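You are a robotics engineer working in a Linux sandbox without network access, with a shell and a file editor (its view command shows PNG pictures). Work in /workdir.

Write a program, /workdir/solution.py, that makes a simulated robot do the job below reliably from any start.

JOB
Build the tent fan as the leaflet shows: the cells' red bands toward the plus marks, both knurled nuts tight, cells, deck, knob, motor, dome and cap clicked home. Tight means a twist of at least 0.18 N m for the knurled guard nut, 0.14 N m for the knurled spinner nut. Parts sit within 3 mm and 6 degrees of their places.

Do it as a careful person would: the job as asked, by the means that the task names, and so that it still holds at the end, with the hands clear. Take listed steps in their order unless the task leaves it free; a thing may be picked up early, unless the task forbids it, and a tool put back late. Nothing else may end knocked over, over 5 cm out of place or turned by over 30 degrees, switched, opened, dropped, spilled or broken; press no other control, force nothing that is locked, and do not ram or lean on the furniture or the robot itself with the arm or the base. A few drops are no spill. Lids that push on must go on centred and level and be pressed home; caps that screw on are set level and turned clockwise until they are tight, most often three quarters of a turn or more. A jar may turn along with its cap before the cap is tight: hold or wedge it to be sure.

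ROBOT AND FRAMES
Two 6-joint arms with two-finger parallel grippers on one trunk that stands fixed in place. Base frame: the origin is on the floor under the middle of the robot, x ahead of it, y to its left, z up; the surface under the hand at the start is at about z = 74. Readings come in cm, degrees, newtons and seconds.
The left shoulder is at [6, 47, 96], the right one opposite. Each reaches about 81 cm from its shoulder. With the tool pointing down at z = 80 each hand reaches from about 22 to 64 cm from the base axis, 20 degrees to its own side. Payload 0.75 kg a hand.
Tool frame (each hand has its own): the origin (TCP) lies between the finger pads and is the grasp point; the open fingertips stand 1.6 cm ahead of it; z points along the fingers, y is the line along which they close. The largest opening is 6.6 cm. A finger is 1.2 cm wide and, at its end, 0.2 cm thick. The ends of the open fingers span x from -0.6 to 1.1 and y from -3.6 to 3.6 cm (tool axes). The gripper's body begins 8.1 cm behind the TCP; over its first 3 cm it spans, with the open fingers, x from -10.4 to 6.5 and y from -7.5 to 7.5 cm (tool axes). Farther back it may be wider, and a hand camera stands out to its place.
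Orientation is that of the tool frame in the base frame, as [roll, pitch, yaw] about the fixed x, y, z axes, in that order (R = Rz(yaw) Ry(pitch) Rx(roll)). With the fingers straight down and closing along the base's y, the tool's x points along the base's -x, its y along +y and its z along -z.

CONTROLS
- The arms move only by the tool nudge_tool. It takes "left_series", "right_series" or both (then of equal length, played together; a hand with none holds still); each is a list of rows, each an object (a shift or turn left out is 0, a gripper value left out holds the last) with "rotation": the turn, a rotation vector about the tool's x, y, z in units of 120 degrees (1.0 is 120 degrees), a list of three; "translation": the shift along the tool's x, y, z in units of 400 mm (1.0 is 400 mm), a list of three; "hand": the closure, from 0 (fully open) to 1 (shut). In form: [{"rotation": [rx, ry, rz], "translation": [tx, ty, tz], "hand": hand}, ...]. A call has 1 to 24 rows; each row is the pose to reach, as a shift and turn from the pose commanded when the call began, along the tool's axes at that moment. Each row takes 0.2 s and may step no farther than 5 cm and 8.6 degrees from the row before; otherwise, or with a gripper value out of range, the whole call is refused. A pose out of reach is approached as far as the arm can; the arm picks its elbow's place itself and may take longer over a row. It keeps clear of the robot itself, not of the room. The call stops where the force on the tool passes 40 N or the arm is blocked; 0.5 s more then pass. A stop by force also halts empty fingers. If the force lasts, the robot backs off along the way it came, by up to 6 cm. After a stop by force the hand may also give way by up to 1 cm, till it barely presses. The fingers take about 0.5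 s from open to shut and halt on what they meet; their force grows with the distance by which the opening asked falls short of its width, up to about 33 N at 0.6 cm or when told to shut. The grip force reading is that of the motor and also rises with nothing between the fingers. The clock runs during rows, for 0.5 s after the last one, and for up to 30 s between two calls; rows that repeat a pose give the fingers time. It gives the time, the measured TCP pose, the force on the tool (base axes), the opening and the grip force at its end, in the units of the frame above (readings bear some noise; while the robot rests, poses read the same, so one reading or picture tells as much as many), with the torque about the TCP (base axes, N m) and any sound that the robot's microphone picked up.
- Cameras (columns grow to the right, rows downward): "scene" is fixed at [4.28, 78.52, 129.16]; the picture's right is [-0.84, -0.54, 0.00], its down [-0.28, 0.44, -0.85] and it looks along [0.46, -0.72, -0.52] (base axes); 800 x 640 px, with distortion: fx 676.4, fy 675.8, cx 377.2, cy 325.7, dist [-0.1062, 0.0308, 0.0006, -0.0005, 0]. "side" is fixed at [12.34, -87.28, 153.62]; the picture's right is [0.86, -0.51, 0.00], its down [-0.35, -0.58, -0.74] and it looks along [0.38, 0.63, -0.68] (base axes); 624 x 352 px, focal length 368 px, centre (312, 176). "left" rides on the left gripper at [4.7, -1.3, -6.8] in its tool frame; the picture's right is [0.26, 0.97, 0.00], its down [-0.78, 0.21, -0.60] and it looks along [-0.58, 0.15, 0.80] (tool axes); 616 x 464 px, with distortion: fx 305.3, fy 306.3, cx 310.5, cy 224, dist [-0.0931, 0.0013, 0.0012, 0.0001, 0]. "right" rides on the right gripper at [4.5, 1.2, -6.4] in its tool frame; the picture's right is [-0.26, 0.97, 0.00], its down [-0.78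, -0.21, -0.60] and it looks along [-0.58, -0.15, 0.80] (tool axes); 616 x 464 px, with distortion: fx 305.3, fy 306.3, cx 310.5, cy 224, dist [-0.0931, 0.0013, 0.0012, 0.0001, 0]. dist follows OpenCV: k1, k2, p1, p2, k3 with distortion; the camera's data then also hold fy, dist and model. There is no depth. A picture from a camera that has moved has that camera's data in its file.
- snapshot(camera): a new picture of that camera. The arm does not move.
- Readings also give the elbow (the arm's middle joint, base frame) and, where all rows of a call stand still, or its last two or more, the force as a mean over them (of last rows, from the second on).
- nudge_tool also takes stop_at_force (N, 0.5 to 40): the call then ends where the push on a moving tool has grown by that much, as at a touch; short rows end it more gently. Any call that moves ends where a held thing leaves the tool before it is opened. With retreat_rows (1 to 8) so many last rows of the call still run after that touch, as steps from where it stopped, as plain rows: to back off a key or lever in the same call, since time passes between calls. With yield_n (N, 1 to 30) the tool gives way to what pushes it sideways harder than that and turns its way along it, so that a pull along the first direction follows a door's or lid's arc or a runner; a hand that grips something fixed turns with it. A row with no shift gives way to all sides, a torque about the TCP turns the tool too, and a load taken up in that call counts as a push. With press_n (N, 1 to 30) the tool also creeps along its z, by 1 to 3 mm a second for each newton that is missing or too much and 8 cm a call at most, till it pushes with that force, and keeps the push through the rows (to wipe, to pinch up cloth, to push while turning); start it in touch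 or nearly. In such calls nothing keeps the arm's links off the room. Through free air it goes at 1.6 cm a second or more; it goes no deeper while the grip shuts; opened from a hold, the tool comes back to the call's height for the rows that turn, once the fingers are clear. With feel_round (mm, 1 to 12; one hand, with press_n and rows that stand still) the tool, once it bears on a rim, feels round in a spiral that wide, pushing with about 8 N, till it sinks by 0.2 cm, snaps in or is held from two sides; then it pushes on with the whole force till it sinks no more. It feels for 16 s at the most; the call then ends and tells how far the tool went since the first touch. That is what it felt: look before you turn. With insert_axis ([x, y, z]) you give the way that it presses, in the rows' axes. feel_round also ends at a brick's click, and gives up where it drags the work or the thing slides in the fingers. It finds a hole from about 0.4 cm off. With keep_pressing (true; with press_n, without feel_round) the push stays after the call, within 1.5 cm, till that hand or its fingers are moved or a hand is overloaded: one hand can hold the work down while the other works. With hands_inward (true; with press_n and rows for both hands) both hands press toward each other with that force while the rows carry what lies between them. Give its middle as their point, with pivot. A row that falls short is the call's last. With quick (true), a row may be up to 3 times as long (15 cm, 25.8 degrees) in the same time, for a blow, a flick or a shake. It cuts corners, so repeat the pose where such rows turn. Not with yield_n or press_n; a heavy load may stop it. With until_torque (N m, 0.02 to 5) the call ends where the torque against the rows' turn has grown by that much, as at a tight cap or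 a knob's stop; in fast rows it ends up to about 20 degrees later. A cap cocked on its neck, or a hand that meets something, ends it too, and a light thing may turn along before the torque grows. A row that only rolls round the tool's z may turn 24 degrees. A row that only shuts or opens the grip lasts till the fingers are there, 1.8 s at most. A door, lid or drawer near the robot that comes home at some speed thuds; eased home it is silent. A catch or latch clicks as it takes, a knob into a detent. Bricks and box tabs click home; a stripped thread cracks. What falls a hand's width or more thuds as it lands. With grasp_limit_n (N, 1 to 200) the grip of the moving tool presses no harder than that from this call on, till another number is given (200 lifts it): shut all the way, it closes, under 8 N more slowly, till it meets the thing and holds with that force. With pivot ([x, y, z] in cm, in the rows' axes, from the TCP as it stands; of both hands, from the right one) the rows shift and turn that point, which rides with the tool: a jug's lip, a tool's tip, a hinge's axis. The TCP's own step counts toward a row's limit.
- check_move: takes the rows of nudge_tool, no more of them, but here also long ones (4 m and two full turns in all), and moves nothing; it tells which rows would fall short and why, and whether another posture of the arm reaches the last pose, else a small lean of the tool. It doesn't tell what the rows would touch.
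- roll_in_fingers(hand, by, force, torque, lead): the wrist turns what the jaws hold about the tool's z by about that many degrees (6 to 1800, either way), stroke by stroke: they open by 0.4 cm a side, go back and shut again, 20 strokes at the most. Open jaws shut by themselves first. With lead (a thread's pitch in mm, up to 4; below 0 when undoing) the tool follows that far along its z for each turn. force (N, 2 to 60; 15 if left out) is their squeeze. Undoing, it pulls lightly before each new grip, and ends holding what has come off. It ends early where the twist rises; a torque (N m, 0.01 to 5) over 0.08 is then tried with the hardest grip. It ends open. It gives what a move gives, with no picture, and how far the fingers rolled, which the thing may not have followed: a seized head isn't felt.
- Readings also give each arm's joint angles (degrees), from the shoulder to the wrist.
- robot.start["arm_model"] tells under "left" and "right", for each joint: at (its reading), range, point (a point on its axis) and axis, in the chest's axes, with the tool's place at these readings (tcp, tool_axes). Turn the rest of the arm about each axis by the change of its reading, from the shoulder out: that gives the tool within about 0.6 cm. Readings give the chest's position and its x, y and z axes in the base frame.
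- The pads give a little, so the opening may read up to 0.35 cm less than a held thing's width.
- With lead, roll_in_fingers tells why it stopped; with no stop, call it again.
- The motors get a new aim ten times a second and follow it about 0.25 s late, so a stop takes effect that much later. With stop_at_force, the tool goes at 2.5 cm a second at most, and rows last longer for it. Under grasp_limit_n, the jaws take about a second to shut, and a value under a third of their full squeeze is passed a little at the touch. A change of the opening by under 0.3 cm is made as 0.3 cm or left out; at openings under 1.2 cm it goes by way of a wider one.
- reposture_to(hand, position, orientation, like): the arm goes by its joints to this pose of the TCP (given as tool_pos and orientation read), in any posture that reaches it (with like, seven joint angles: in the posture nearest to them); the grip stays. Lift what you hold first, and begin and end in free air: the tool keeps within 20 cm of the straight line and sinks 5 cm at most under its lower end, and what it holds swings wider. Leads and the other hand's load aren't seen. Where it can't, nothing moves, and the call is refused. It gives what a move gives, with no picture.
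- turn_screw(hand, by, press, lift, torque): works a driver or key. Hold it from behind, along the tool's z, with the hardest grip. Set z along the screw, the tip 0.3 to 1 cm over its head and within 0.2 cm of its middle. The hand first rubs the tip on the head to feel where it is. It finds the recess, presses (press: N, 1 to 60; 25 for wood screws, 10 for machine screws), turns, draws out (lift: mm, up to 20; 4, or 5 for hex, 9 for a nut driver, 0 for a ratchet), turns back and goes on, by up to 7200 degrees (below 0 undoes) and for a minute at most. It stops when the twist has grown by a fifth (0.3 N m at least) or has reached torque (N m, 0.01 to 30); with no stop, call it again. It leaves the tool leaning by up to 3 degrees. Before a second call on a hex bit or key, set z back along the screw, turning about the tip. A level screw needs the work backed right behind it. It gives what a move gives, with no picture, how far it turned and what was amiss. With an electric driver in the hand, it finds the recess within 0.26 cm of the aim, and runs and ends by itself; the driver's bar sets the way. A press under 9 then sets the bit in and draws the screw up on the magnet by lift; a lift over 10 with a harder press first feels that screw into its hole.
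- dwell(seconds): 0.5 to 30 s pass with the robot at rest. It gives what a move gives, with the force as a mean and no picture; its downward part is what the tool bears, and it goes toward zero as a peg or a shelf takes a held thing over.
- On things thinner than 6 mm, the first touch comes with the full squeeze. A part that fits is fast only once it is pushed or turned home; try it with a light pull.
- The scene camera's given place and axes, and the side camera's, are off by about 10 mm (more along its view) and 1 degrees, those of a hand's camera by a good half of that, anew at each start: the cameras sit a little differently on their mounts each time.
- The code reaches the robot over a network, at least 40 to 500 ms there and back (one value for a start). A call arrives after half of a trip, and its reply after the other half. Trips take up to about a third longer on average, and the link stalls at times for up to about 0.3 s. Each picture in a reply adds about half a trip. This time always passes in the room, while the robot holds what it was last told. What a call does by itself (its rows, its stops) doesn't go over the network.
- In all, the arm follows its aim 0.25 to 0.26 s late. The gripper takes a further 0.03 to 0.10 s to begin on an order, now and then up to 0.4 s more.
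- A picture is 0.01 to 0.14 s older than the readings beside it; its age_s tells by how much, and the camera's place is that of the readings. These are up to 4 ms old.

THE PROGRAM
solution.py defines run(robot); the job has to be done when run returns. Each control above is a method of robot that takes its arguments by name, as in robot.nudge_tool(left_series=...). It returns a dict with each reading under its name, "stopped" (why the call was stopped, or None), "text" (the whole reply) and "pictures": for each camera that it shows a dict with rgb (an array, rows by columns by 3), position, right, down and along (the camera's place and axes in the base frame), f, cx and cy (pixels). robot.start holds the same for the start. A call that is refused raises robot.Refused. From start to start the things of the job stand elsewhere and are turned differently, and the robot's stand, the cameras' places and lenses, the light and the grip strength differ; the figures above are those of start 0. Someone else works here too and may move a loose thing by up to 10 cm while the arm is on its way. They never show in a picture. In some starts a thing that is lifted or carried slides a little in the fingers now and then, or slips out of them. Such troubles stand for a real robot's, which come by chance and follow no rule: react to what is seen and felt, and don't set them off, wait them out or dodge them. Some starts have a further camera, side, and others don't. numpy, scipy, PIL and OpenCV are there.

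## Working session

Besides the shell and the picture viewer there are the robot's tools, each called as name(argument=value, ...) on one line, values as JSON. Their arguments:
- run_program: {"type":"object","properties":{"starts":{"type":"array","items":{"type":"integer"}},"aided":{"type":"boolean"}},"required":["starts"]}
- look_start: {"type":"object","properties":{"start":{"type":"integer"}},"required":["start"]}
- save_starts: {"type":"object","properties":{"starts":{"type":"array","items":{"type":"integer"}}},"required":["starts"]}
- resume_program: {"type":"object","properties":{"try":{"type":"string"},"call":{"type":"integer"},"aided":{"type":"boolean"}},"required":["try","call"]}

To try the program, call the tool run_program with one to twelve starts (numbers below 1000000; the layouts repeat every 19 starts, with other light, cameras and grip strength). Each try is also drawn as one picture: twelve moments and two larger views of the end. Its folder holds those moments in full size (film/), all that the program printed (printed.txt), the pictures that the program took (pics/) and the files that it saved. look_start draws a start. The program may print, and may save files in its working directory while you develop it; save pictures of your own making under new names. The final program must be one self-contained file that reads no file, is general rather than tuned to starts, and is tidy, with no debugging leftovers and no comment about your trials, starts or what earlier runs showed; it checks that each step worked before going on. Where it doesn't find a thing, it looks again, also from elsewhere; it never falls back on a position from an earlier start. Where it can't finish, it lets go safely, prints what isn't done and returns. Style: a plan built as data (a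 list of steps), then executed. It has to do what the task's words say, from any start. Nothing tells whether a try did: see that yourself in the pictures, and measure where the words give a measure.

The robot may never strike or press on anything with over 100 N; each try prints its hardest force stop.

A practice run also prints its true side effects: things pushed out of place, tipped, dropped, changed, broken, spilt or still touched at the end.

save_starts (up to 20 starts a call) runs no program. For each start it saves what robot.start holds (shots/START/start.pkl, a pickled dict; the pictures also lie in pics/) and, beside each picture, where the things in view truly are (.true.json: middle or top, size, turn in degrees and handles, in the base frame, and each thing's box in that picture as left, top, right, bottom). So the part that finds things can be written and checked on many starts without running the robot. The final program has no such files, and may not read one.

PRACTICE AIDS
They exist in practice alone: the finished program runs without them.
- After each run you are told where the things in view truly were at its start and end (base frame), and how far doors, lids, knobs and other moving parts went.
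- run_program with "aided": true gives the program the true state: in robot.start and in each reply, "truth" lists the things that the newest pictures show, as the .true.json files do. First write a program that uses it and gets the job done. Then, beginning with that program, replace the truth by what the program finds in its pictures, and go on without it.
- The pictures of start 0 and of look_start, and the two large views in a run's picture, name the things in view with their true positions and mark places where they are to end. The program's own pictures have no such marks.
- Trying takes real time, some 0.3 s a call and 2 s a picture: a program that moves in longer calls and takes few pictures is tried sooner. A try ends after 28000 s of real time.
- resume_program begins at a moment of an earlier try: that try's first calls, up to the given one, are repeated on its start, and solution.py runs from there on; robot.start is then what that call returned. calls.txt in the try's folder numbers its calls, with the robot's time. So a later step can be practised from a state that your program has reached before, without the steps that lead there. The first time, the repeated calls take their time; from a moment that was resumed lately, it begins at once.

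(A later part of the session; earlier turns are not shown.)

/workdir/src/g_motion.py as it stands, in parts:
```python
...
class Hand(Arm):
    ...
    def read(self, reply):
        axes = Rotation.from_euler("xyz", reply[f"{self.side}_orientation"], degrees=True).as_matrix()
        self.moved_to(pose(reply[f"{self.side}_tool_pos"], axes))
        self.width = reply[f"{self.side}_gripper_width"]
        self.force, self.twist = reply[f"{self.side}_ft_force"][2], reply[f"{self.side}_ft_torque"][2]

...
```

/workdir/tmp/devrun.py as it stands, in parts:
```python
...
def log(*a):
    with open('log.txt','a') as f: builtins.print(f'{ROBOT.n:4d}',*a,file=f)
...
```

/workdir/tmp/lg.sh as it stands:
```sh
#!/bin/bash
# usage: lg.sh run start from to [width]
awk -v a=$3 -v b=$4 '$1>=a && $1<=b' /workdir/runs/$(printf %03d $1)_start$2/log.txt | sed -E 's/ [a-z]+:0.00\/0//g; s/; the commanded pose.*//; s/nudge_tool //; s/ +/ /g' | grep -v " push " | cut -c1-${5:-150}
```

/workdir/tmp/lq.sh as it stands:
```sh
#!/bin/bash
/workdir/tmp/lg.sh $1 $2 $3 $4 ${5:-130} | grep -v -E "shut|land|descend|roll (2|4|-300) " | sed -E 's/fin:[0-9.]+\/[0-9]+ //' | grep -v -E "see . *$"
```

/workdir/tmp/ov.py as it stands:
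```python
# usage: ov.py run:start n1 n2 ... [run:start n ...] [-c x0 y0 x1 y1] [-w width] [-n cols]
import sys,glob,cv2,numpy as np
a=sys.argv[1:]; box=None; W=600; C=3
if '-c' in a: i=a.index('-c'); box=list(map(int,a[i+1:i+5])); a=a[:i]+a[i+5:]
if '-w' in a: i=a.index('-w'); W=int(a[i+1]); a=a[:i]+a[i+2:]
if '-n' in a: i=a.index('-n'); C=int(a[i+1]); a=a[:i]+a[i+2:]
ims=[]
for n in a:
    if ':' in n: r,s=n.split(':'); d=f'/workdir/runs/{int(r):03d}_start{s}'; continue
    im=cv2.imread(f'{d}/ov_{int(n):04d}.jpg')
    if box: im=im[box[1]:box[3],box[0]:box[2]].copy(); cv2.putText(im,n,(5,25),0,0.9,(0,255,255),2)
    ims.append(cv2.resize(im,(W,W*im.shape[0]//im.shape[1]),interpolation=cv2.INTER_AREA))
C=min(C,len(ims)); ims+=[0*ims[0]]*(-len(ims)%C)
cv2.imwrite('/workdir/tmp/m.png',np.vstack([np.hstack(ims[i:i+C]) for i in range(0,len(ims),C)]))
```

```bash
cd /workdir && cat src/i_sight.py src/h_search.py
```

```text
# ---------------------------------------------------------------- following the parts in pictures

POOR_FIT = 0.3
GOOD_FIT = 0.5
SURE_FIT = 0.7
NUDGED = spread_of((0.3, 0.3, 0.01), (0.05, 0.05, 3.0))
SLID = spread_of(0.2, 3.0)
ROUGHLY = spread_of((0.3, 0.3, 0.5), (1.5, 1.5, 5.0))
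ANYWHERE = spread_of((3.0, 3.0, 0.02), (0.05, 0.05, 10.0))
# The turn about its own axis after which a part looks the same, and the ways that it can rest on the table.
PERIOD = dict(base=360, board=360, deck=360, motor=90, propeller=72, bowl=18, dome=18)
MOTOR_LYING = pose((-2.0, 0, 1.63)) @ turn(Y, 90)
RESTS = dict(cell=[pose(0.9 * Z) @ turn(X, -90)],
             motor=[MOTOR_LYING, pose(X) @ turn(Y, 15.5) @ pose(-X) @ MOTOR_LYING, pose()])


def lying(frame):
    return abs(frame[2, 2]) < 0.5


class Part(Body):
    """A part that lies on the table (no parent), is in a hand, or sits in the base."""

    def __init__(self, kind):
        super().__init__(np.eye(4), None, SHAPES[kind])
        self.kind, self.period, self.rests = kind, PERIOD.get(kind, 5), RESTS.get(kind, [pose()])
        self.known, self.missed, self.placed, self.seat, self.quality = False, False, False, None, 0.0
        self.last_hold, self.failed_grasps = None, []

    def carrier(self):
        """The part that this one moves with."""
        return self.parent if isinstance(self.parent, Part) else self

    def middle(self):
        return carry(self.world(), self.shape.middle)

    def twins(self, frame):
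        return [frame @ turn(Z, yaw) for yaw in range(0, 360, self.period)]

    def twin_of(self, frame):
        """Of the poses that look like this one, the nearest to the part's own."""
        return max(self.twins(frame), key=lambda twin: np.trace(self.world()[:3, :3].T @ twin[:3, :3]))

    def rest_on_table(self, belief, frame, spread):
        """Takes the part to rest on the table, in the way that is most like this pose."""
        rest = min(self.rests, key=lambda rest: abs(rest[2, 2] - frame[2, 2]))
        axes = aligning(frame[:3, 2], about_z(yaw_of(frame[:3, 2]) - yaw_of(rest[:3, 2])) @ rest[:3, 2]) @ frame[:3, :3]
        place = carry(frame, self.shape.middle) - axes @ self.shape.middle
        belief.reset(self, pose((*place[:2], TABLE + rest[2, 3]), axes), None, spread)
        if lying(rest):
            belief.spread[self.slot, self.slot] += spread_of(0.03, (1.0, 1.0, 8.0))
        self.known, self.seat = True, None


def evidence(fit, spread):
    """Log likelihood of a fit, for a body known within this spread."""
    mixing = np.eye(6) + fit.stiffness @ spread
    return 0.5 * (fit.pull @ spread @ np.linalg.solve(mixing, fit.pull) - np.linalg.slogdet(mixing)[1])


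class View:
    """One picture of a hand's camera; the fingers and the known parts in it correct the belief."""

    def __init__(self, hand, parts):
        self.hand, self.belief, self.parts = hand, hand.belief, parts
        self.picture, self.q, self.fits = hand.snapshot(), hand.q, {}
        self.track(hand.fingers)
        for part in sorted(parts, key=lambda part: (part is not hand.load, -part.shape.radius)):
            if part.known and self.in_field(part):
                self.track(part)

    def in_field(self, part):
        middle = carry(inv(self.hand.camera.world()), part.middle())
        return middle[2] > 3 and norm(middle) < 55 and angle(middle, Z) < 60 and self.picture.inside(
            self.picture.project(middle), -0.5 * part.shape.radius * self.picture.focal[0] / middle[2])

    def others(self, body):
        back = inv(self.hand.camera.world())
        bodies = [self.hand.fingers] + [part for part in self.parts if part.known]
        return [(other.shape, back @ other.world()) for other in bodies if other is not body]

    def fit(self, shape, frame, spread, others):
        return fit_edges(self.picture, others, shape, frame, spread, self.hand.camera.world()[2, :3])

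    def track(self, body, leeway=1.0, found=None):
        """Fits a body where it is expected or was found; if it seems to have been moved, its old place is given up."""
        frame, slopes = self.belief.relative(body, self.hand.camera)
        still = moved = slopes @ self.belief.spread @ slopes.T + MODEL_NOISE
        if body is not self.hand.fingers:
            carrier = body.carrier()
            shift = self.belief.in_own_axes(carrier, leeway ** 2 * (SLID if carrier.parent else NUDGED))
            moved = still + slopes[:, carrier.slot] @ shift @ slopes[:, carrier.slot].T
        start, spread = (frame, moved) if found is None else (found, spread_of(0.15, 1.5))
        fit = self.fit(body.shape, start, spread, self.others(body))
        vague = body is not self.hand.fingers and np.trace(spread[:3, :3]) > 1.0
        if vague and (fit.share < SURE_FIT or fit.count < 40):
            fit = fit._replace(share=0.0)
        self.fits[body] = fit
        if fit.share > GOOD_FIT:
            fit = fit._replace(pull=fit.pull + fit.stiffness @ pose_step(inv(frame) @ start))
            if evidence(fit, moved) > evidence(fit, still) + 6:
                self.belief.spread[carrier.slot, carrier.slot] += shift
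            self.belief.fuse(slopes, MODEL_NOISE, fit.stiffness, fit.pull)
        return fit.share > GOOD_FIT

    def shows(self, part, share=GOOD_FIT):
        return part in self.fits and self.fits[part].share > share

    def shows_in_fingers(self, part):
        """Whether a part that was let go is still where it was held."""
        frame = inv(self.hand.camera.local) @ part.last_hold
        fit = self.fit(part.shape, frame, SLID + spread_of(0.2, 0), self.others(part))
        return fit.share > 0.6 and fit.count > 25

    def edges_of(self, part):
        """How many points on the edges of a part and of those fitted to it should show, and how many do."""
        fits = [self.fits[other] for other in self.parts if other.carrier() is part and other in self.fits]
        return sum(fit.count for fit in fits), sum(fit.count * fit.share for fit in fits)

    def has(self, part, share=GOOD_FIT):
        expected, found = self.edges_of(part)
        return found > share * expected

    def edges_after(self, part, shift):
        """How many points on a part's edges would show past the fingers and their load after a shift of the hand."""
        camera = self.hand.camera.world()
        bodies = [(part.shape, inv(camera) @ shifted(part.world(), -shift))]
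        bodies += [(body.shape, inv(camera) @ body.world()) for body in (self.hand.fingers, self.hand.load)]
        return Outline(self.picture, bodies, 0, camera[2, :3], 0).count

    def plug_share(self, motor, yaw):
        """The share of the edges of the motor's square plug that show if it is turned by so much more."""
        camera = self.hand.camera.world()
        frame = inv(camera) @ motor.world() @ turn(Z, yaw)
        outline = Outline(self.picture, [(motor.shape, frame), *self.others(motor)], 0, camera[2, :3], 3, spacing=2.0)
        on_plug = np.isclose(np.abs(outline.points[:, :2]).max(1), PLUG) & (outline.points[:, 2] < 1.01)
        return outline.pull(frame, 1.0)[1][on_plug].sum() / (on_plug.sum() + 10)

    def search(self, kinds):
        """Looks all over the picture for loose parts of these kinds, the large ones first."""
        camera = self.hand.camera.world()
        fingers = [(self.hand.fingers.shape, inv(camera) @ self.hand.local)]
        ground = Ground(self.picture, camera, fingers)
        for kind in sorted(kinds, key=lambda kind: -SHAPES[kind].radius):
            loose = [part for part in self.parts if part.kind == kind and part.parent is None]
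            taken = [part for part in self.parts
                     if part.parent is None and part.kind != kind and self.shows(part, SURE_FIT)]
            for quality, seen in self.finds(ground, loose, fingers) if loose else ():
                frame = self.hand.camera.world() @ seen
                middle = carry(frame, SHAPES[kind].middle)
                if loose and all(norm((middle - part.middle())[:2]) > max(0.7 * part.shape.radius, 1.6) for part in taken):
                    part = min(loose, key=lambda part: self.doubt(part, frame))
                    if self.doubt(part, frame) < 14 or quality > part.quality and not self.shows(part, SURE_FIT):
                        self.adopt(part, frame)
                        part.quality = quality
                        taken.append(loose.pop(loose.index(part)))

    def marker(self, part):
        """The base is told by the topmost of the wide parts that cover it."""
        covers = [other for other in self.parts if other.parent is part and other.kind in ("deck", "bowl", "dome")]
        return covers[-1] if covers else part

    def finds(self, ground, loose, fingers):
        """The quality and the pose in the camera's frame of each good fit of a kind of part, the best first."""
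        part, marker, found = loose[0], self.marker(loose[0]), []
        members = {other: inv(part.world()) @ other.world() for other in self.parts if part in (other, other.parent)}
        for rest in part.rests:
            pattern = pattern_of([(member.shape, rest @ place) for member, place in members.items()])
            span = 360 if lying(rest) else part.period
            for frame, score in ground.candidates(pattern, np.arange(0, span, np.clip(span / 6, 5, 12)), 3 + len(loose)):
                seen = {member: ground.back @ frame @ rest @ place for member, place in members.items()}
                turning = adjoint(pose(axes=(frame @ rest @ members[marker])[:3, :3].T))
                fit = self.fit(marker.shape, seen.pop(marker), turning @ ROUGHLY @ turning.T,
                               fingers + [(member.shape, place) for member, place in seen.items()])
                if fit.share > SURE_FIT and fit.count >= 12:
                    found.append((fit.share + score, fit.frame @ inv(members[marker])))
        return sorted(found, key=lambda find: -find[0])

    def doubt(self, part, frame):
        """How unlikely it is that a find is this part."""
        if not part.known:
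            return 9.0
        distance = norm((carry(frame, part.shape.middle) - part.middle())[:2])
        if distance > 2 and self.shows(part, SURE_FIT):
            return math.inf
        crossing = angle(frame[:3, 2], part.world()[:3, 2])
        return distance + min(crossing, 180 - crossing, 20) / 4

    def adopt(self, part, frame):
        marker, frame = self.marker(part), part.twin_of(frame)
        distance, degrees = gap(part.world(), frame)
        if not part.known or degrees > 11:
            part.rest_on_table(self.belief, frame, ANYWHERE)
        elif distance < 1.0 and self.shows(marker, SURE_FIT):
            return
        self.track(marker, 20.0, inv(self.hand.camera.world()) @ frame @ inv(part.world()) @ marker.world())

    def ground(self):
        """The table as this picture shows it, by what is known now."""
        camera = self.hand.tool_at(self.q) @ self.hand.camera.local
        bodies = [(part.shape, inv(camera) @ part.world()) for part in self.parts if part.known]
        return Ground(self.picture, camera, bodies + [(self.hand.fingers.shape, inv(self.hand.camera.local))])


# ---------------------------------------------------------------- searching a picture for parts

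GRID = 0.3
HIDDEN = 9.0


def pattern_of(bodies):
    """Sample points of what shows of these bodies from above, by paint; the table rings them."""
    reach = max(norm(carry(frame, shape.points)[:, :2], axis=1).max() for shape, frame in bodies) + 1.0
    axis = np.arange(-reach, reach, 0.15)
    ground = np.stack([*np.meshgrid(axis, axis), np.zeros((len(axis),) * 2)], 2).reshape(-1, 3)
    eye = pose(200 * Z, DOWN)
    rays = carry(inv(eye), ground) / 200
    depth, paint, _, owner = cast(rays, [(shape, inv(eye) @ frame) for shape, frame in bodies])
    points = carry(eye, rays * np.minimum(depth, 200)[:, None])
    away = 0.15 * cv2.distanceTransform((owner < 0).reshape(len(axis), -1).astype(np.uint8), cv2.DIST_L2, 3).ravel()
    points[owner < 0, 2], paint[paint == PAINT["finger"]] = points[:, 2].max(), PAINT["black"]
    groups = {index: points[(paint == index) & ((owner >= 0) | (np.abs(away - 0.7) < 0.2))] for index in set(paint)}
    return {index: np.random.default_rng(0).permutation(group)[:int(min(2 * len(group) ** 0.5, 40))]
            for index, group in groups.items() if len(group) > 12}


def likeness(tones, paint, rivals=()):
    """The chance that colours are those of this paint and none of its rivals'."""
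    odds = {index: np.exp(-0.5 * tone_misfit(tones, index)) / LEEWAY[index].prod() ** 0.5 for index in {paint, *rivals}}
    return np.where(tones[..., 0] < HIDDEN, odds[paint] / (sum(odds.values()) + 1.5), 0.3).astype(np.float32)


class Ground:
    """A picture laid out over the table, without what some bodies hide."""

    def __init__(self, picture, camera, hiding):
        self.picture, self.back, self.layers = picture, inv(camera), {}
        reach = 1.3 * (camera[2, 3] - TABLE)
        self.cells = np.stack(np.meshgrid(*(np.arange(at - reach, at + reach, GRID) for at in camera[:2, 3])), 2)
        coarse = np.mgrid[2:picture.size[1]:4, 2:picture.size[0]:4][::-1].transpose(1, 2, 0)
        hidden = (cast(picture.rays(coarse), hiding)[3] >= 0).reshape(coarse.shape[:2]).astype(np.uint8)
        self.tones = picture.tones(cv2.GaussianBlur(picture.rgb, (0, 0), 0.7)).astype(np.float32)
        self.tones[cv2.resize(cv2.dilate(hidden, np.ones((3, 3))), picture.size) > 0] = HIDDEN

    def tones_at(self, points):
        seen = carry(self.back, points)
        pixels = np.where(seen[..., 2:] > 0.55 * norm(seen, axis=-1, keepdims=True), self.picture.project(seen), -9)
        return cv2.remap(self.tones, pixels.astype(np.float32), None, cv2.INTER_NEAREST, borderValue=(HIDDEN,) * 3)

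    def layer(self, height):
        if height not in self.layers:
            self.layers[height] = self.tones_at(np.insert(self.cells, 2, TABLE + height, 2))
        return self.layers[height]

    def in_the_open(self, pattern, frame):
        """Whether nearly all of a pattern is in sight there, and mostly with the table round it."""
        table = PAINT["table"]
        ring = carry(frame, [pattern[table], pattern[table] * (1, 1, 0)])
        inner = carry(frame, [np.concatenate([points for paint, points in pattern.items() if paint != table])])
        return ((self.tones_at(inner)[..., 0] < HIDDEN).mean() > 0.8
                and likeness(self.tones_at(ring), table, pattern).max(0).mean() > 0.5)

    def candidates(self, pattern, yaws, count):
        """The likeliest poses of a pattern on the table, each with its score."""
        pad, maps, (rows, columns) = int(12 / GRID), {}, self.cells.shape[:2]
        heights = {paint: np.round(points[:, 2] * 2) / 2 for paint, points in pattern.items()}
        for paint in pattern:
            for height in set(heights[paint]):
                levels = (height, 0.0) if paint == PAINT["table"] else (height,)
                chance = np.max([likeness(self.layer(level), paint, pattern) for level in levels], 0)
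                maps[paint, height] = np.pad(cv2.dilate(chance, np.ones((2, 2))), pad)
        scores, total = np.ones((len(yaws), rows, columns), np.float32), sum(map(len, pattern.values()))
        for score, yaw in zip(scores, yaws):
            for paint, points in pattern.items():
                cells = np.round(carry(turn(Z, yaw), points)[:, :2] / GRID + 0.5).astype(int) + pad
                hits = sum(maps[paint, height][y:y + rows, x:x + columns] for (x, y), height in zip(cells, heights[paint]))
                score *= (hits / len(points) + 0.02) ** (len(points) / total)
        found = []
        for _ in range(count):
            yaw, row, column = np.unravel_index(scores.argmax(), scores.shape)
            found.append((pose((*self.cells[row, column], TABLE), yaw=yaws[yaw]), scores[yaw, row, column]))
            alike = np.abs(wrap(yaws - yaws[yaw])) < 50
            scores[alike, max(row - 7, 0):row + 8, max(column - 7, 0):column + 8] = 0
        return [(frame, score) for frame, score in found if self.in_the_open(pattern, frame)]


class Table:
    """Where things can be put down, and the leaflet or wall that leans back behind that."""

    CELLS = np.stack([*np.meshgrid(np.arange(110.0), np.arange(-90.0, 90)), np.full((180, 110), TABLE)], 2)

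    def __init__(self, grounds):
        tones = np.array([ground.tones_at(self.CELLS) for ground in grounds])
        blue = (likeness(tones, PAINT["table"], [PAINT["grey"], PAINT["black"]]) > 0.6).any(0)
        white = (likeness(tones, PAINT["white"], [PAINT["table"]]) > 0.6).any(0) & ~blue
        blue, white = (cv2.morphologyEx(mask.astype(np.uint8), cv2.MORPH_OPEN, np.ones((size, size)))
                       for mask, size in ((blue, 3), (white, 2)))
        _, patches, sizes, _ = cv2.connectedComponentsWithStats(blue)
        top = np.isin(patches, 1 + np.flatnonzero(sizes[1:, cv2.CC_STAT_AREA] > 150)).astype(np.uint8)
        top = cv2.fillConvexPoly(top, cv2.convexHull(cv2.findNonZero(top)), 1)
        white[:, :60] = 0
        white &= cv2.erode(cv2.dilate(top, np.ones((1, 9))), np.ones((7, 1)))
        feet = np.array([self.CELLS[row, white[row].argmax()] for row in np.flatnonzero(white.any(1))]).reshape(-1, 3)
        self.wall = np.concatenate([feet + (0.55 * height, 0, height) for height in range(24)])
        top[np.maximum.accumulate(cv2.dilate(white, np.ones((5, 3))), axis=1) > 0] = 0
        self.inset = cv2.distanceTransform(top, cv2.DIST_L2, 5)

    def room(self, place):
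        """How far a place is from the top's edge and the leaflet."""
        return self.inset[round(place[1]) + 90, round(place[0])] - 1
```

```bash
cd /workdir && a=$(ls runs/053_start61/ov_03[0-2]* | tail -2 | head -1 | grep -o '[0-9]*.jpg' | cut -c1-4); b=$(ls runs/053_start78/ov_03[67]* | awk -F'ov_' '{n=substr($2,1,4)+0; if(n<=373) print n}' | tail -1); ./py tmp/ov.py 53:61 325 53:78 373 53:76 55 62 -w 700 -n 2
```

```text
(no output)
```

View /workdir/tmp/m.png

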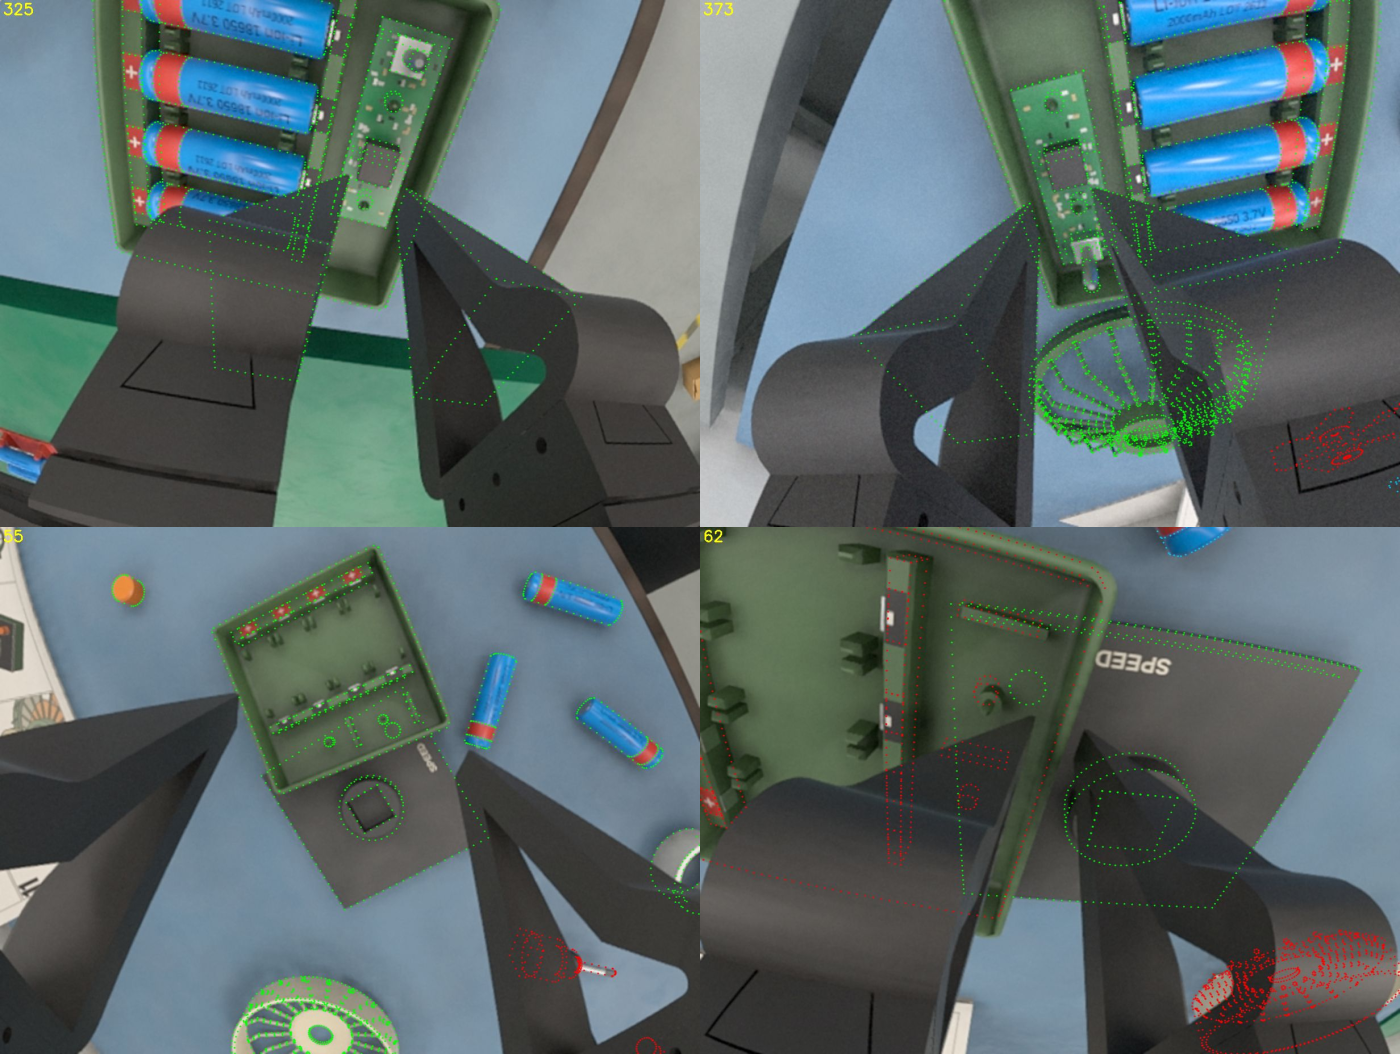

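```bash
cd /workdir && cat src/f_belief.py; sed -n '95,148p' src/d_vision.py; sed -n '40,72p' src/k_grasps.py
```

```text
# ---------------------------------------------------------------- what is known, and how well

TABLE = 74.0


def spread_of(shift, degrees):
    """Covariance of a step; each argument is one deviation or three."""
    return np.diag(np.concatenate([np.ones(3) * shift, np.ones(3) * np.radians(degrees)]) ** 2)


class Body:
    """Something with an uncertain pose in its parent's frame."""

    def __init__(self, local, parent=None, shape=None):
        self.local, self.parent, self.shape, self.slot = local, parent, shape, None

    def world(self):
        return self.local if self.parent is None else self.parent.world() @ self.local

    def own_slopes(self):
        return np.eye(6)

    def correct(self, step):
        self.local = self.local @ step_pose(step)


class Belief:
    """A Kalman filter over the arms' errors, the cameras' mounts and the parts' poses."""

    def __init__(self):
        self.bodies, self.spread = [], np.zeros((0, 0))

    def add(self, body, spread):
        body.slot = slice(len(self.spread), len(self.spread) + len(spread))
        self.bodies.append(body)
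        self.spread = np.pad(self.spread, (0, len(spread)))
        self.spread[body.slot, body.slot] = spread
        return body

    def slopes(self, body):
        """The step of a body, in its own axes, for a change of the state."""
        out, below = np.zeros((6, len(self.spread))), np.eye(4)
        while body is not None:
            if body.slot:
                out[:, body.slot] = adjoint(inv(below)) @ body.own_slopes()
            body, below = body.parent, body.local @ below
        return out

    def relative(self, body, other):
        """A body's pose in another's frame, and its slopes."""
        frame = body.world() if other is None else inv(other.world()) @ body.world()
        return frame, self.slopes(body) - adjoint(inv(frame)) @ self.slopes(other)

    def fuse(self, slopes, noise, stiffness, pull):
        """Takes in a measurement of a step, given as the curvature and slope of its misfit."""
        link = self.spread @ slopes.T
        gain = link @ inv(np.eye(len(pull)) + stiffness @ (slopes @ link + noise))
        self.spread -= gain @ stiffness @ link.T
        self.spread = (self.spread + self.spread.T) / 2
        change = gain @ pull
        for body in self.bodies:
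            body.correct(change[body.slot])

    def attach(self, body, parent):
        """From now on the body moves with this parent."""
        local, slopes = self.relative(body, parent)
        mapping = np.eye(len(self.spread))
        mapping[body.slot] = slopes
        self.spread, body.local, body.parent = mapping @ self.spread @ mapping.T, local, parent

    @staticmethod
    def in_own_axes(body, spread):
        turning = adjoint(pose(axes=body.world()[:3, :3].T))
        return turning @ spread @ turning.T

    def loosen(self, body, spread):
        """The body may have moved by so much, along the world's axes."""
        self.spread[body.slot, body.slot] += self.in_own_axes(body, spread)

    def reset(self, body, local, parent, spread):
        body.local, body.parent = local, parent
        self.spread[body.slot], self.spread[:, body.slot] = 0, 0
        self.loosen(body, spread)


class Arm(Body):
    """The tool where it truly is: the readings with offsets of the joints and the stand, and some slack."""

    SLACK = spread_of(0.05, 0.13)

    def __init__(self, belief, side):
        super().__init__(np.eye(4))
        self.belief, self.side, self.q, self.errors = belief, side, np.zeros(6), np.zeros(18)
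        belief.add(self, block_diag(np.diag([0.8, 0.6, 0.5, 2.3, 1.5, 3.0]) ** 2, spread_of(0.3, 0.35), self.SLACK))
        self.camera = belief.add(Body(np.eye(4), self), spread_of(0.06, 0.3))
        self.fingers = Body(np.eye(4), self)

    def stand(self):
        top = shoulder(self.side)
        return pose(top) @ step_pose(self.errors[6:12]) @ pose(-top)

    def tool_at(self, q):
        return self.stand() @ forward(self.side, q + self.errors[:6]) @ step_pose(self.errors[12:])

    def joints_for(self, tool):
        """The readings at which the tool truly has this pose."""
        return inverse(self.side, inv(step_pose(self.errors[12:]) @ inv(tool) @ self.stand())) - self.errors[:6]

    def own_slopes(self):
        by_stand = adjoint(inv(self.local) @ pose(shoulder(self.side)))
        return np.hstack([jacobian(self.side, self.q + self.errors[:6]), by_stand, np.eye(6)])

    def correct(self, step):
        self.errors += step
        self.local = self.tool_at(self.q)

    def moved_to(self, told):
        """Takes a new reading; the farther the tool went, the less its old slack tells."""
        distance, degrees = gap(forward(self.side, self.q), told)
        kept, slack = math.exp(-distance / 20 - degrees / 60), slice(self.slot.stop - 6, self.slot.stop)
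        self.belief.spread[slack] *= kept
        self.belief.spread[:, slack] *= kept
        self.belief.spread[slack, slack] += (1 - kept ** 2) * self.SLACK
        self.errors[12:] *= kept
        self.q = inverse(self.side, told)
        self.local = self.tool_at(self.q)


Fit = namedtuple("Fit", "frame share count stiffness pull")
MODEL_NOISE = spread_of(0.012, 0.08)


def fit_edges(picture, others, shape, start, spread, up):
    """Moves a shape from a pose in the camera's frame, known within this spread, onto the picture's edges."""
    frame, prior, blur = start, inv(spread), None
    outline = Outline(picture, [(shape, frame), *others], 0, up, 0, spacing=8.0)
    if outline.count >= 3:
        slopes = outline.slopes(frame)
        blur = np.clip(np.sqrt(((slopes @ spread) * slopes).sum(1).mean()), 1.5, 16)
    while blur:
        outline = Outline(picture, [(shape, frame), *others], 0, up, 2.5 * blur + 1, spacing=3.0 + blur / 3)
        if outline.count < 6:
            break
        for _ in range(3):
            for _ in range(3):
                misfit, weight, _ = outline.pull(frame, blur)
                slopes, weight = outline.slopes(frame), weight / (blur ** 2 * (1 + outline.count / 100))
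                stiffness, pull = slopes.T @ (slopes * weight[:, None]), slopes.T @ (weight * misfit)
                gone = pose_step(inv(start) @ frame)
                frame = frame @ step_pose(np.linalg.solve(stiffness + prior, pull - prior @ gone))
            if blur <= 0.8:
                share = np.average(outline.pull(frame, 0.6)[1], weights=outline.clearness)
                return Fit(frame, share, outline.count, stiffness, pull + stiffness @ gone)
            blur = max(0.7 * blur, 0.8)
    return Fit(start, 0.0, 0, None, None)

    def search(self, reach):
        picture, rows = self.picture, np.arange(self.count)[:, None]
        steps = np.arange(-2 * int(reach + 4), 2 * int(reach + 4) + 1) / 2
        lines = self.pixels[:, None] + steps[:, None] * self.across[:, None]
        along = (self.across[:, ::-1] * (1, -1))[:, None]
        profile = sum(picture.sample(lines + k * along) for k in (-1.1, 0, 1.1)) / 3
        slope = np.gradient(cv2.GaussianBlur(profile, (7, 1), 1.1), 0.5, axis=1)
        strength = norm(slope, axis=2)
        mid, before, after = strength[:, 5:-5], strength[:, 4:-6], strength[:, 6:-4]
        left = picture.tones((profile[:, :-10] + profile[:, 1:-9]) / 2)
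        right = picture.tones((profile[:, 10:] + profile[:, 9:-1]) / 2)
        worst = np.where(self.own, 9.0, 4.5)
        misfit = sum(np.minimum(tone_misfit(tones, self.paint[:, [k]], self.shade[:, [k]]), worst[:, [k]])
                     for k, tones in enumerate((left, right)))
        expected = TONES[self.paint[:, 1]] - TONES[self.paint[:, 0]] + np.diff(self.shade) * X
        weights = np.where((self.paint[:, :1] == self.paint[:, 1:]), 1.0, (0.4, 1.6, 1.6))
        expected, found = (expected * weights)[:, None], (right - left) * weights[:, None]
        agreement = (expected * found).sum(2) / (norm(expected, axis=2) * norm(found, axis=2) + 1e-6)
        agreement[(self.paint == PAINT["steel"]).any(1) & (self.paint != PAINT["black"]).all(1)] = 0.7
        contrast = mid / (profile[:, 5:-5].mean(2) + 40.0)
        worth = (np.exp(-misfit / 5) * np.clip(agreement + 0.1, 0, 1) * contrast ** 2 / (contrast ** 2 + 0.06 ** 2)
                 * ((mid >= before) & (mid > after)))
        best = np.argsort(-worth, axis=1)[:, :5]
        # Each edge is placed along the colour direction that shading and shadows disturb least.
        sides = [profile[rows, best + k] for k in (0, 10)]
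        spread = 36.0 * np.eye(3) + sum(0.03 * side[..., None] * side[..., None, :] for side in sides)
        direction = np.linalg.solve(spread, (sides[1] - sides[0])[..., None])
        near = (slope[rows[..., None], best[..., None] + np.arange(1, 10)] @ direction)[..., 0]
        peak = np.argmax(near[..., 1:-1], axis=2)[..., None]
        before, mid, after = (np.take_along_axis(near, peak + k, 2)[..., 0] for k in range(3))
        finer = np.clip(0.25 * (before - after) / np.minimum(before - 2 * mid + after, -1e-9), -0.25, 0.25)
        self.offsets = steps[best + 2 + peak[..., 0]] + finer
        self.worth, self.brighter = worth[rows, best], np.tanh(3 * (right - left)[rows, best, 0])

    def moved(self, frame):
        """How far each point lies across its edge from where it was sampled."""
        return ((self.picture.project(carry(frame, self.points)) - self.pixels) * self.across).sum(1)

    def pull(self, frame, blur, bloom=0.0):
        """Misfit, weight and brighter side of each point, the edges weighted by their nearness."""
        off = self.offsets + bloom * self.brighter - self.moved(frame)[:, None]
        weight = self.worth * np.exp(-0.5 * (off / blur) ** 2)
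        total = weight.sum(1) + 1e-12
        return (weight * off).sum(1) / total, total / (total + 0.06), (weight * self.brighter).sum(1) / total

    def slopes(self, frame):
        """Derivatives of moved() by a step of the body in its own axes."""
        seen = carry(frame, self.points)
        flat = self.picture.project(seen)
        by_shift = np.stack([((self.picture.project(seen + 1e-3 * axis) - flat) * self.across).sum(1) / 1e-3
                             for axis in frame[:3, :3].T], 1)
        return np.hstack([by_shift, np.cross(self.points, by_shift)])

                 for x, y, yaw in grip.places for flip in (0, 180)]
    grasps = [(hold @ pose(-0.55 * abs(math.sin(math.radians(pitch))) * Z) @ turn(Y, pitch) @ pose(-TIPS),
               cost + abs(pitch) / 10 + (grip.width < 1) * (pitch / 10) ** 2) for hold, cost in holds for pitch in pitches]
    return [(tool, cost + 4 * failures(tool)) for tool, cost in grasps]


def posture_cost(hand, tool):
    """How awkward a pose is for the arm."""
    q = hand.joints_for(tool)
    if not reachable(q, 2):
        return math.inf
    stretch = (q[1] > 62) * (q[1] - 37) + max(45 - q[2], 0) / 10
    return stretch + max(30 - q[4], 0) / 10 + (q[3] / 70) ** 2 + (q[5] / 120) ** 2


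def room_cost(tool, width, points):
    """How near the hand comes to other things at a pose and as it backs off from there."""
    room = min(hand_room(tool @ pose(-back * Z), width, points) for back in (0, 1.5, 4))
    tips = carry(tool, [TIPS + (x, y * (width / 2 + 0.2), 0) for x in (-0.5, 0.5) for y in (-1, 1)])
    scraping = max(TABLE + 0.05 - tips[:, 2].min(), 0)
    return math.inf if room < 0.05 or scraping > 0.5 else 8 * max(0.8 - room, 0) + 12 * scraping


def cheapest(options, extra_cost):
    """The option with the least sum of its own cost and the extra one; options are (thing, cost)."""
    best = None, math.inf
    for thing, cost in sorted(options, key=lambda option: option[1]):
        if cost >= best[1]:
            break
        cost += extra_cost(thing)
        if cost < best[1]:
            best = thing, cost
    return best
```

```bash
cd /workdir && cat > tmp/drops.py <<'EOF'
import glob,re,sys,os
tot=0
for f in sorted(glob.glob('runs/0[3-9]*/log.txt')):
    L=[l for l in open(f)]
    if not any('===== 0' in l for l in L[:5]): continue
    tot+=1
    pr=open(os.path.dirname(f)+'/printed.txt').read()
    ev=[]; kind=None
    for i,l in enumerate(L):
        m=re.match(r'\s*(\d+) pick (\w+)',l)
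        if m: kind=m[2]
        if 'TROUBLE' in l and ('left the tool' in l or 'not in the fingers' in l):
            nxt=[x for x in L[i+1:i+400] if 'TROUBLE' in x or '=====' in x][:1]
            ev.append(f"{l.split()[0]}:{kind}{'(drop)' if 'left the' in l else '(slid)'}{'' if nxt and '=====' in nxt[0] else '!'}")
    if ev: print(f[5:-8],'OK ' if 'is built' in pr else 'BAD',' '.join(ev))
print(tot)
EOF
./py tmp/drops.py; cat src/j_room.py
```

```text
038_start3 BAD 375:deck(slid)! 405:deck(slid)!
041_start9 BAD 453:motor(drop)!
045_start23 OK  379:deck(drop) 533:motor(slid) 1193:dome(drop)
045_start35 OK  783:spinner(slid)
049_start41 OK  783:propeller(drop)
051_start56 OK  1146:dome(drop)
053_start61 OK  365:deck(drop) 1084:dome(drop)
053_start73 OK  888:spinner(slid)!
053_start76 BAD 47:base(drop)!
053_start78 OK  1107:dome(drop)
053_start89 OK  46:base(drop) 515:motor(slid)! 517:motor(drop)
66


# ---------------------------------------------------------------- room for the hand

FINGER = dict(z=(-8.1, -5.0, -3.7, 1.55), front=(2.0, 2.8, 1.95, 0.9), back=(-3.2, -2.35, -2.0, -0.25),
              inner=(1.0, 0.85, 0.55, 0.0), outer=(3.2, 2.6, 2.45, 0.2))
HAND_BOXES = np.array([[(-7.5, -7.5, -22.0), (6.0, 7.5, -8.1)], [(-10.4, -3.5, -16.0), (0.0, 3.5, -9.8)],
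                       [(2.5, -3.8, -11.0), (6.6, 3.8, -5.8)]])
HAND_CORNERS = np.array([(x, y, z) for box in HAND_BOXES for x in box[:, 0] for y in box[:, 1] for z in box[:, 2]])


def box_distance(points, low, high):
    beyond = np.maximum(low - points, points - high)
    return norm(np.maximum(beyond, 0), axis=1) + np.minimum(beyond.max(1), 0)


def finger_distance(points, width):
    x, side, z = points[:, 0], np.abs(points[:, 1]) - width / 2, points[:, 2]
    front, back, inner, outer = (np.interp(z, FINGER["z"], FINGER[key]) for key in ("front", "back", "inner", "outer"))
    return np.maximum.reduce([x - front, back - x, 0.9 * (side - outer), inner - side, z - TIPS[2]])


def hand_room(tool, width, points):
    """The least distance of the hand from these points and of its body from the table; the body's counts less."""
    local = carry(inv(tool), points)
    local = local[(np.abs(local + 8 * Z) < 18).all(1)]
    body = min([box_distance(local, *box).min(initial=9) for box in HAND_BOXES]
               + [carry(tool, HAND_CORNERS)[:, 2].min() - TABLE])
    return min(finger_distance(local, width).min(initial=9), body - 0.5)


def part_room(shape, frame, points):
    """The least distance of a part's bounding box, or cylinder if it is round, from these points."""
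    local, low, high = carry(inv(frame), points), shape.points.min(0), shape.points.max(0)
    across = norm(shape.points[:, :2], axis=1).max()
    return np.maximum(box_distance(local, low, high), norm(local[:, :2], axis=1) - across).min(initial=9)


def raised(hand, tool, height):
    """Joint angles for the tool so much higher, drawn in toward the shoulder as far as need be."""
    tool = shifted(tool, Z * height)
    inward = unit((shoulder(hand.side) - tool[:3, 3]) * (1, 1, 0))
    for distance in np.arange(0, 25, 0.5):
        q = hand.joints_for(shifted(tool, inward * distance))
        if q[2] > USABLE[2, 0] + 2:
            break
    return q


def laden_room(hand, tool, points):
    """The least distance of a hand and its load from these points and from the table."""
    least = min(hand_room(tool, hand.width, points), carry(tool, TIPS)[2] - TABLE)
    if hand.load:
        shape, frame = hand.load.shape, tool @ hand.load.local
        least = min(least, part_room(shape, frame, points), carry(frame, shape.points)[:, 2].min() - TABLE)
    return least


def clearing(hand, tools, points, needed):
    """Joint angles along these poses, raised to have the room needed, and by how much they fall short of it."""
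    def rise_at(tool, room):
        best = -math.inf, 0
        for rise in (0, 1, 2, 3, 4.5, 6, 8, 10, 12.5, 15, 19, 23):
            spare = min(laden_room(hand, hand.tool_at(raised(hand, tool, rise)), points) - room, 0)
            best = (spare, rise) if spare > best[0] + 0.05 else best
            if best[0] > -0.06:
                break
        return best
    spares, rises = np.transpose([rise_at(tool, room) for tool, room in zip(tools, needed)])
    return [raised(hand, tool, rise) for tool, rise in zip(tools, maximum_filter1d(rises, 5))], -spares.min()


def travel(hand, goal, points, margin=1.5):
    """Goes to these joint angles over all that is in the way; a load is carried slowly, low and straight."""
    pace = 2.0 if hand.load else 4.0
    swung = np.array([hand.tool_at(q) for q in [hand.q, *between(hand.side, hand.q, goal, pace)]])
    low, straight = swung.copy(), swung.copy()
    straight[:, :2, 3] = np.linspace(*swung[[0, -1], :2, 3], len(swung))
    low[:, 2, 3] = straight[:, 2, 3] = swung[[0, -1], 2, 3].min()
    for tools in (straight, low, swung) if hand.load else (swung,):
        needed = np.min([laden_room(hand, end, points) + 0.5 * norm((tools - end)[:, :2, 3], axis=1)
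                         for end in swung[[0, -1]]], 0)
        path, short = clearing(hand, tools, points, np.minimum(needed, margin))
        path = [hand.q, *path, goal]
        if short < margin and all(reachable(q, -3) for q in path[1:]) and np.abs(np.diff(path, axis=0)).max() < 60:
            return hand.follow(path[1:], 3.0 if hand.load else 4.5)
    raise Trouble(f"the {hand.side} arm finds no free way")
```

```bash
cd /workdir && grep -n TROUBLE runs/053_start73/log.txt runs/041_start9/log.txt | cut -c1-160; tmp/lq.sh 53 73 870 960 150; tmp/lq.sh 53 73 455 500 150 | grep -B12 -A3 TROUBLE
```

```text
runs/053_start73/log.txt:287: 465 TROUBLE fit the motor the left arm cannot reach
runs/053_start73/log.txt:534: 888 TROUBLE fit the spinner nut the spinner is not in the fingers as it was
runs/053_start73/log.txt:566: 940 TROUBLE fit the spinner nut the spinner does not sit in its place
runs/041_start9/log.txt:308: 453 TROUBLE fit the motor the left arm was stopped: stopped in row 19 (left hand): the held thing left the tool; the commanded pose
runs/041_start9/log.txt:338: 515 TROUBLE fit the motor found no motor
runs/041_start9/log.txt:367: 572 TROUBLE fit the motor found no motor
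runs/041_start9/log.txt:396: 629 TROUBLE fit the motor found no motor
runs/041_start9/log.txt:425: 686 TROUBLE fit the motor found no motor
 872 see l bowl:0.82/327 prop:0.71/478 moto:0.86/9 nut:0.44/16 board!1.6
 872 ===== 17 fit the spinner nut 1681 s
 872 find spinner
 875 see r spin:0.94/31 cell!2.9
 875 pick spinner right at [ 62.1 -10.01 74.84] tilt 35 q [ 31. 59. 58. 19. 31. -35.]
 888 see r spin*:0.43/91 
 888 TROUBLE fit the spinner nut the spinner is not in the fingers as it was
 888 recover 
 891 put spinner at [38. 0. 74.] w 2.41
 893 see r spin*:0.80/88 bowl:0.68/134 slee:0.85/19 board!1.6
 899 find base
 904 see l bowl:0.86/590 prop:0.71/445 nut:0.55/14 board!1.6
 904 find spinner
 906 see l bowl:0.88/237 prop:0.80/96 spin:0.93/25 board!1.6
 906 pick spinner left at [38.5 0.41 74.8 ] tilt 0 q [ 55. 58. 53. 2. 68. -51.]
 918 see l spin*:0.81/111 
 921 see l spin*:0.68/116 bowl:0.84/305 prop:0.66/364 board!1.6
 921 hover None off [ 0.15 -0.06 3.93] tilt 0.6 F 1.4 w 2.48 open 0
 923 see l spin*:0.68/118 bowl:0.85/287 prop:0.65/402 board!1.6
 925 see l spin*:0.64/116 bowl:0.83/282 prop:0.66/420 board!1.6
 927 line_up True off [ 0.1 -0.05 1.41] tilt 0.4 F 1.8 w 2.48 open 0
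 931 ## heard: pop
 932 sink True off [-0.05 -0.02 0.51] tilt 0.4 F 10.4 w 2.48 open 1
 933 press None off [-0.09 -0.02 0.52] tilt 0.5 F 9.1 w 2.48 open 1
 935 ## heard: snap
 937 see l bowl:0.85/308 prop:0.65/442 spin:0.80/63 board!1.6
 940 see l bowl:0.86/430 prop:0.69/322 nut:0.45/10 spin:0.91/27 board!1.6
 940 TROUBLE fit the spinner nut the spinner does not sit in its place
 940 recover 
 942 find spinner
 944 see l bowl:0.87/369 prop:0.70/259 nut:0.49/8 spin:0.91/22 board!1.6
 944 pick spinner left at [41.86 15.58 86.09] tilt 11 q [43. 24. 95. -4. 51. 6.]
 947 see l bowl:0.82/336 prop:0.67/405 nut:0.23/10 board!1.6
 949 see l bowl:0.84/311 prop:0.67/441 board!1.6
 951 see l bowl:0.84/295 prop:0.68/449 board!1.6
 956 see l spin*:0.66/103 bowl:0.78/300 prop:0.65/413 board!1.6
 958 see l spin*:0.65/108 bowl:0.84/299 prop:0.66/398 board!1.6
 958 hover None off [0.02 0.17 4.1 ] tilt 0.3 F -4.1 w 2.48 open 0
 960 see l spin*:0.69/109 bowl:0.85/289 prop:0.64/405 board!1.6
 456 see l moto*:0.67/316 
 456 plug 0 111111111121112321111021111121
 456 put motor at [44. 58. 74.01] w 3.17
 460 see l moto*:0.79/322 
 465 TROUBLE fit the motor the left arm cannot reach
 465 recover 
 468 find base
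 471 see l deck:0.93/275 knob:0.93/19 
```

```bash
cd /workdir && awk '$1>=440 && $1<=468' runs/053_start73/log.txt | grep -v "see " | cut -c1-150;  awk '$1>=460 && $1<=467' runs/053_start73/detail.txt | cut -c1-150; ls runs/041_start9/ov_04[5-9]* | tr '\n' ' ' | sed 's/runs.041_start9.//g'; ./py tmp/ov.py 53:73 888 937 947 41:9 $(ls runs/041_start9/ov_04[6-9]* | head -2 | tail -1 | grep -o '[0-9]*.jpg' | cut -c1-4) -w 600 -n 2
```

```text
 440   settle knob [-0.01  0.04 -0.02] tilt 2.0
 440 ===== 11 fit the motor 901 s
 440 find motor
 443 pick motor left at [35.27 60.67 75.64] tilt 42 q [-10.  36. 110. -30.  67. 149.]
 453   land short 0.01 F 1.7
 454   shut 200 w 3.17
 456   plug 0 111111111121112321111021111121
 456 put motor at [44.   58.   74.01] w 3.17
 462   land short -0.01 F 2.6
 463   push 0 z 76.86 lag 0.10 F 5.7 
 464   push 0 z 76.90 lag 0.04 F 4.6 
 465 TROUBLE fit the motor the left arm cannot reach
 465 recover 
 468 find base
461 606.3 l tips [43.86 58.02 77.29] q [-16.86  59.88  58.7    2.14 107.92  -5.85] F [-6.9, -1.7, 0.7] T [-0.01, 0.15, -0.04] w 3.17
462 607.2 l tips [43.94 57.88 76.43] q [-16.9   61.32  57.74   2.62 107.78  -4.99] F [-6.6, -2.1, 2.6] T [0.03, 0.0, -0.02] w 3.17
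463 608.4 l tips [44.05 57.9  76.05] q [-16.84  62.23  56.77   2.57 108.04  -5.01] F [-11.2, -2.8, 5.7] T [0.09, -0.13, -0.02] w 3.17
464 609.3 l tips [44.22 57.95 76.08] q [-16.88  62.51  56.04   2.63 108.39  -4.94] F [-10.1, -2.8, 4.6] T [0.05, -0.06, -0.01] w 3.17
465 610.9 l tips [44.23 57.94 76.08] q [-16.92  62.57  55.94   2.74 108.48  -4.51] F [-7.3, -1.3, 2.9] T [0.05, 0.14, -0.03] w 4.36
466 611.9 l tips [44.41 57.97 76.35] q [-16.9   62.66  55.17   2.77 109.16  -4.45] F [-8.7, -2.9, 2.0] T [0.1, -0.11, -0.02] w 4.36
467 613.3 l tips [44.49 57.93 80.7 ] q [-16.92  58.3   55.37   2.95 113.94  -4.26] F [9.4, 3.0, -5.0] T [0.03, -0.19, 0.02] w 4.36
ov_0450.jpg ov_0461.jpg ov_0465.jpg ov_0467.jpg ov_0469.jpg ov_0472.jpg ov_0474.jpg ov_0476.jpg ov_0478.jpg ov_0480.jpg ov_0483.jpg ov_0485.jpg ov_0487.jpg ov_0489.jpg ov_0492.jpg ov_0494.jpg ov_0496.jpg ov_0498.jpg 
```

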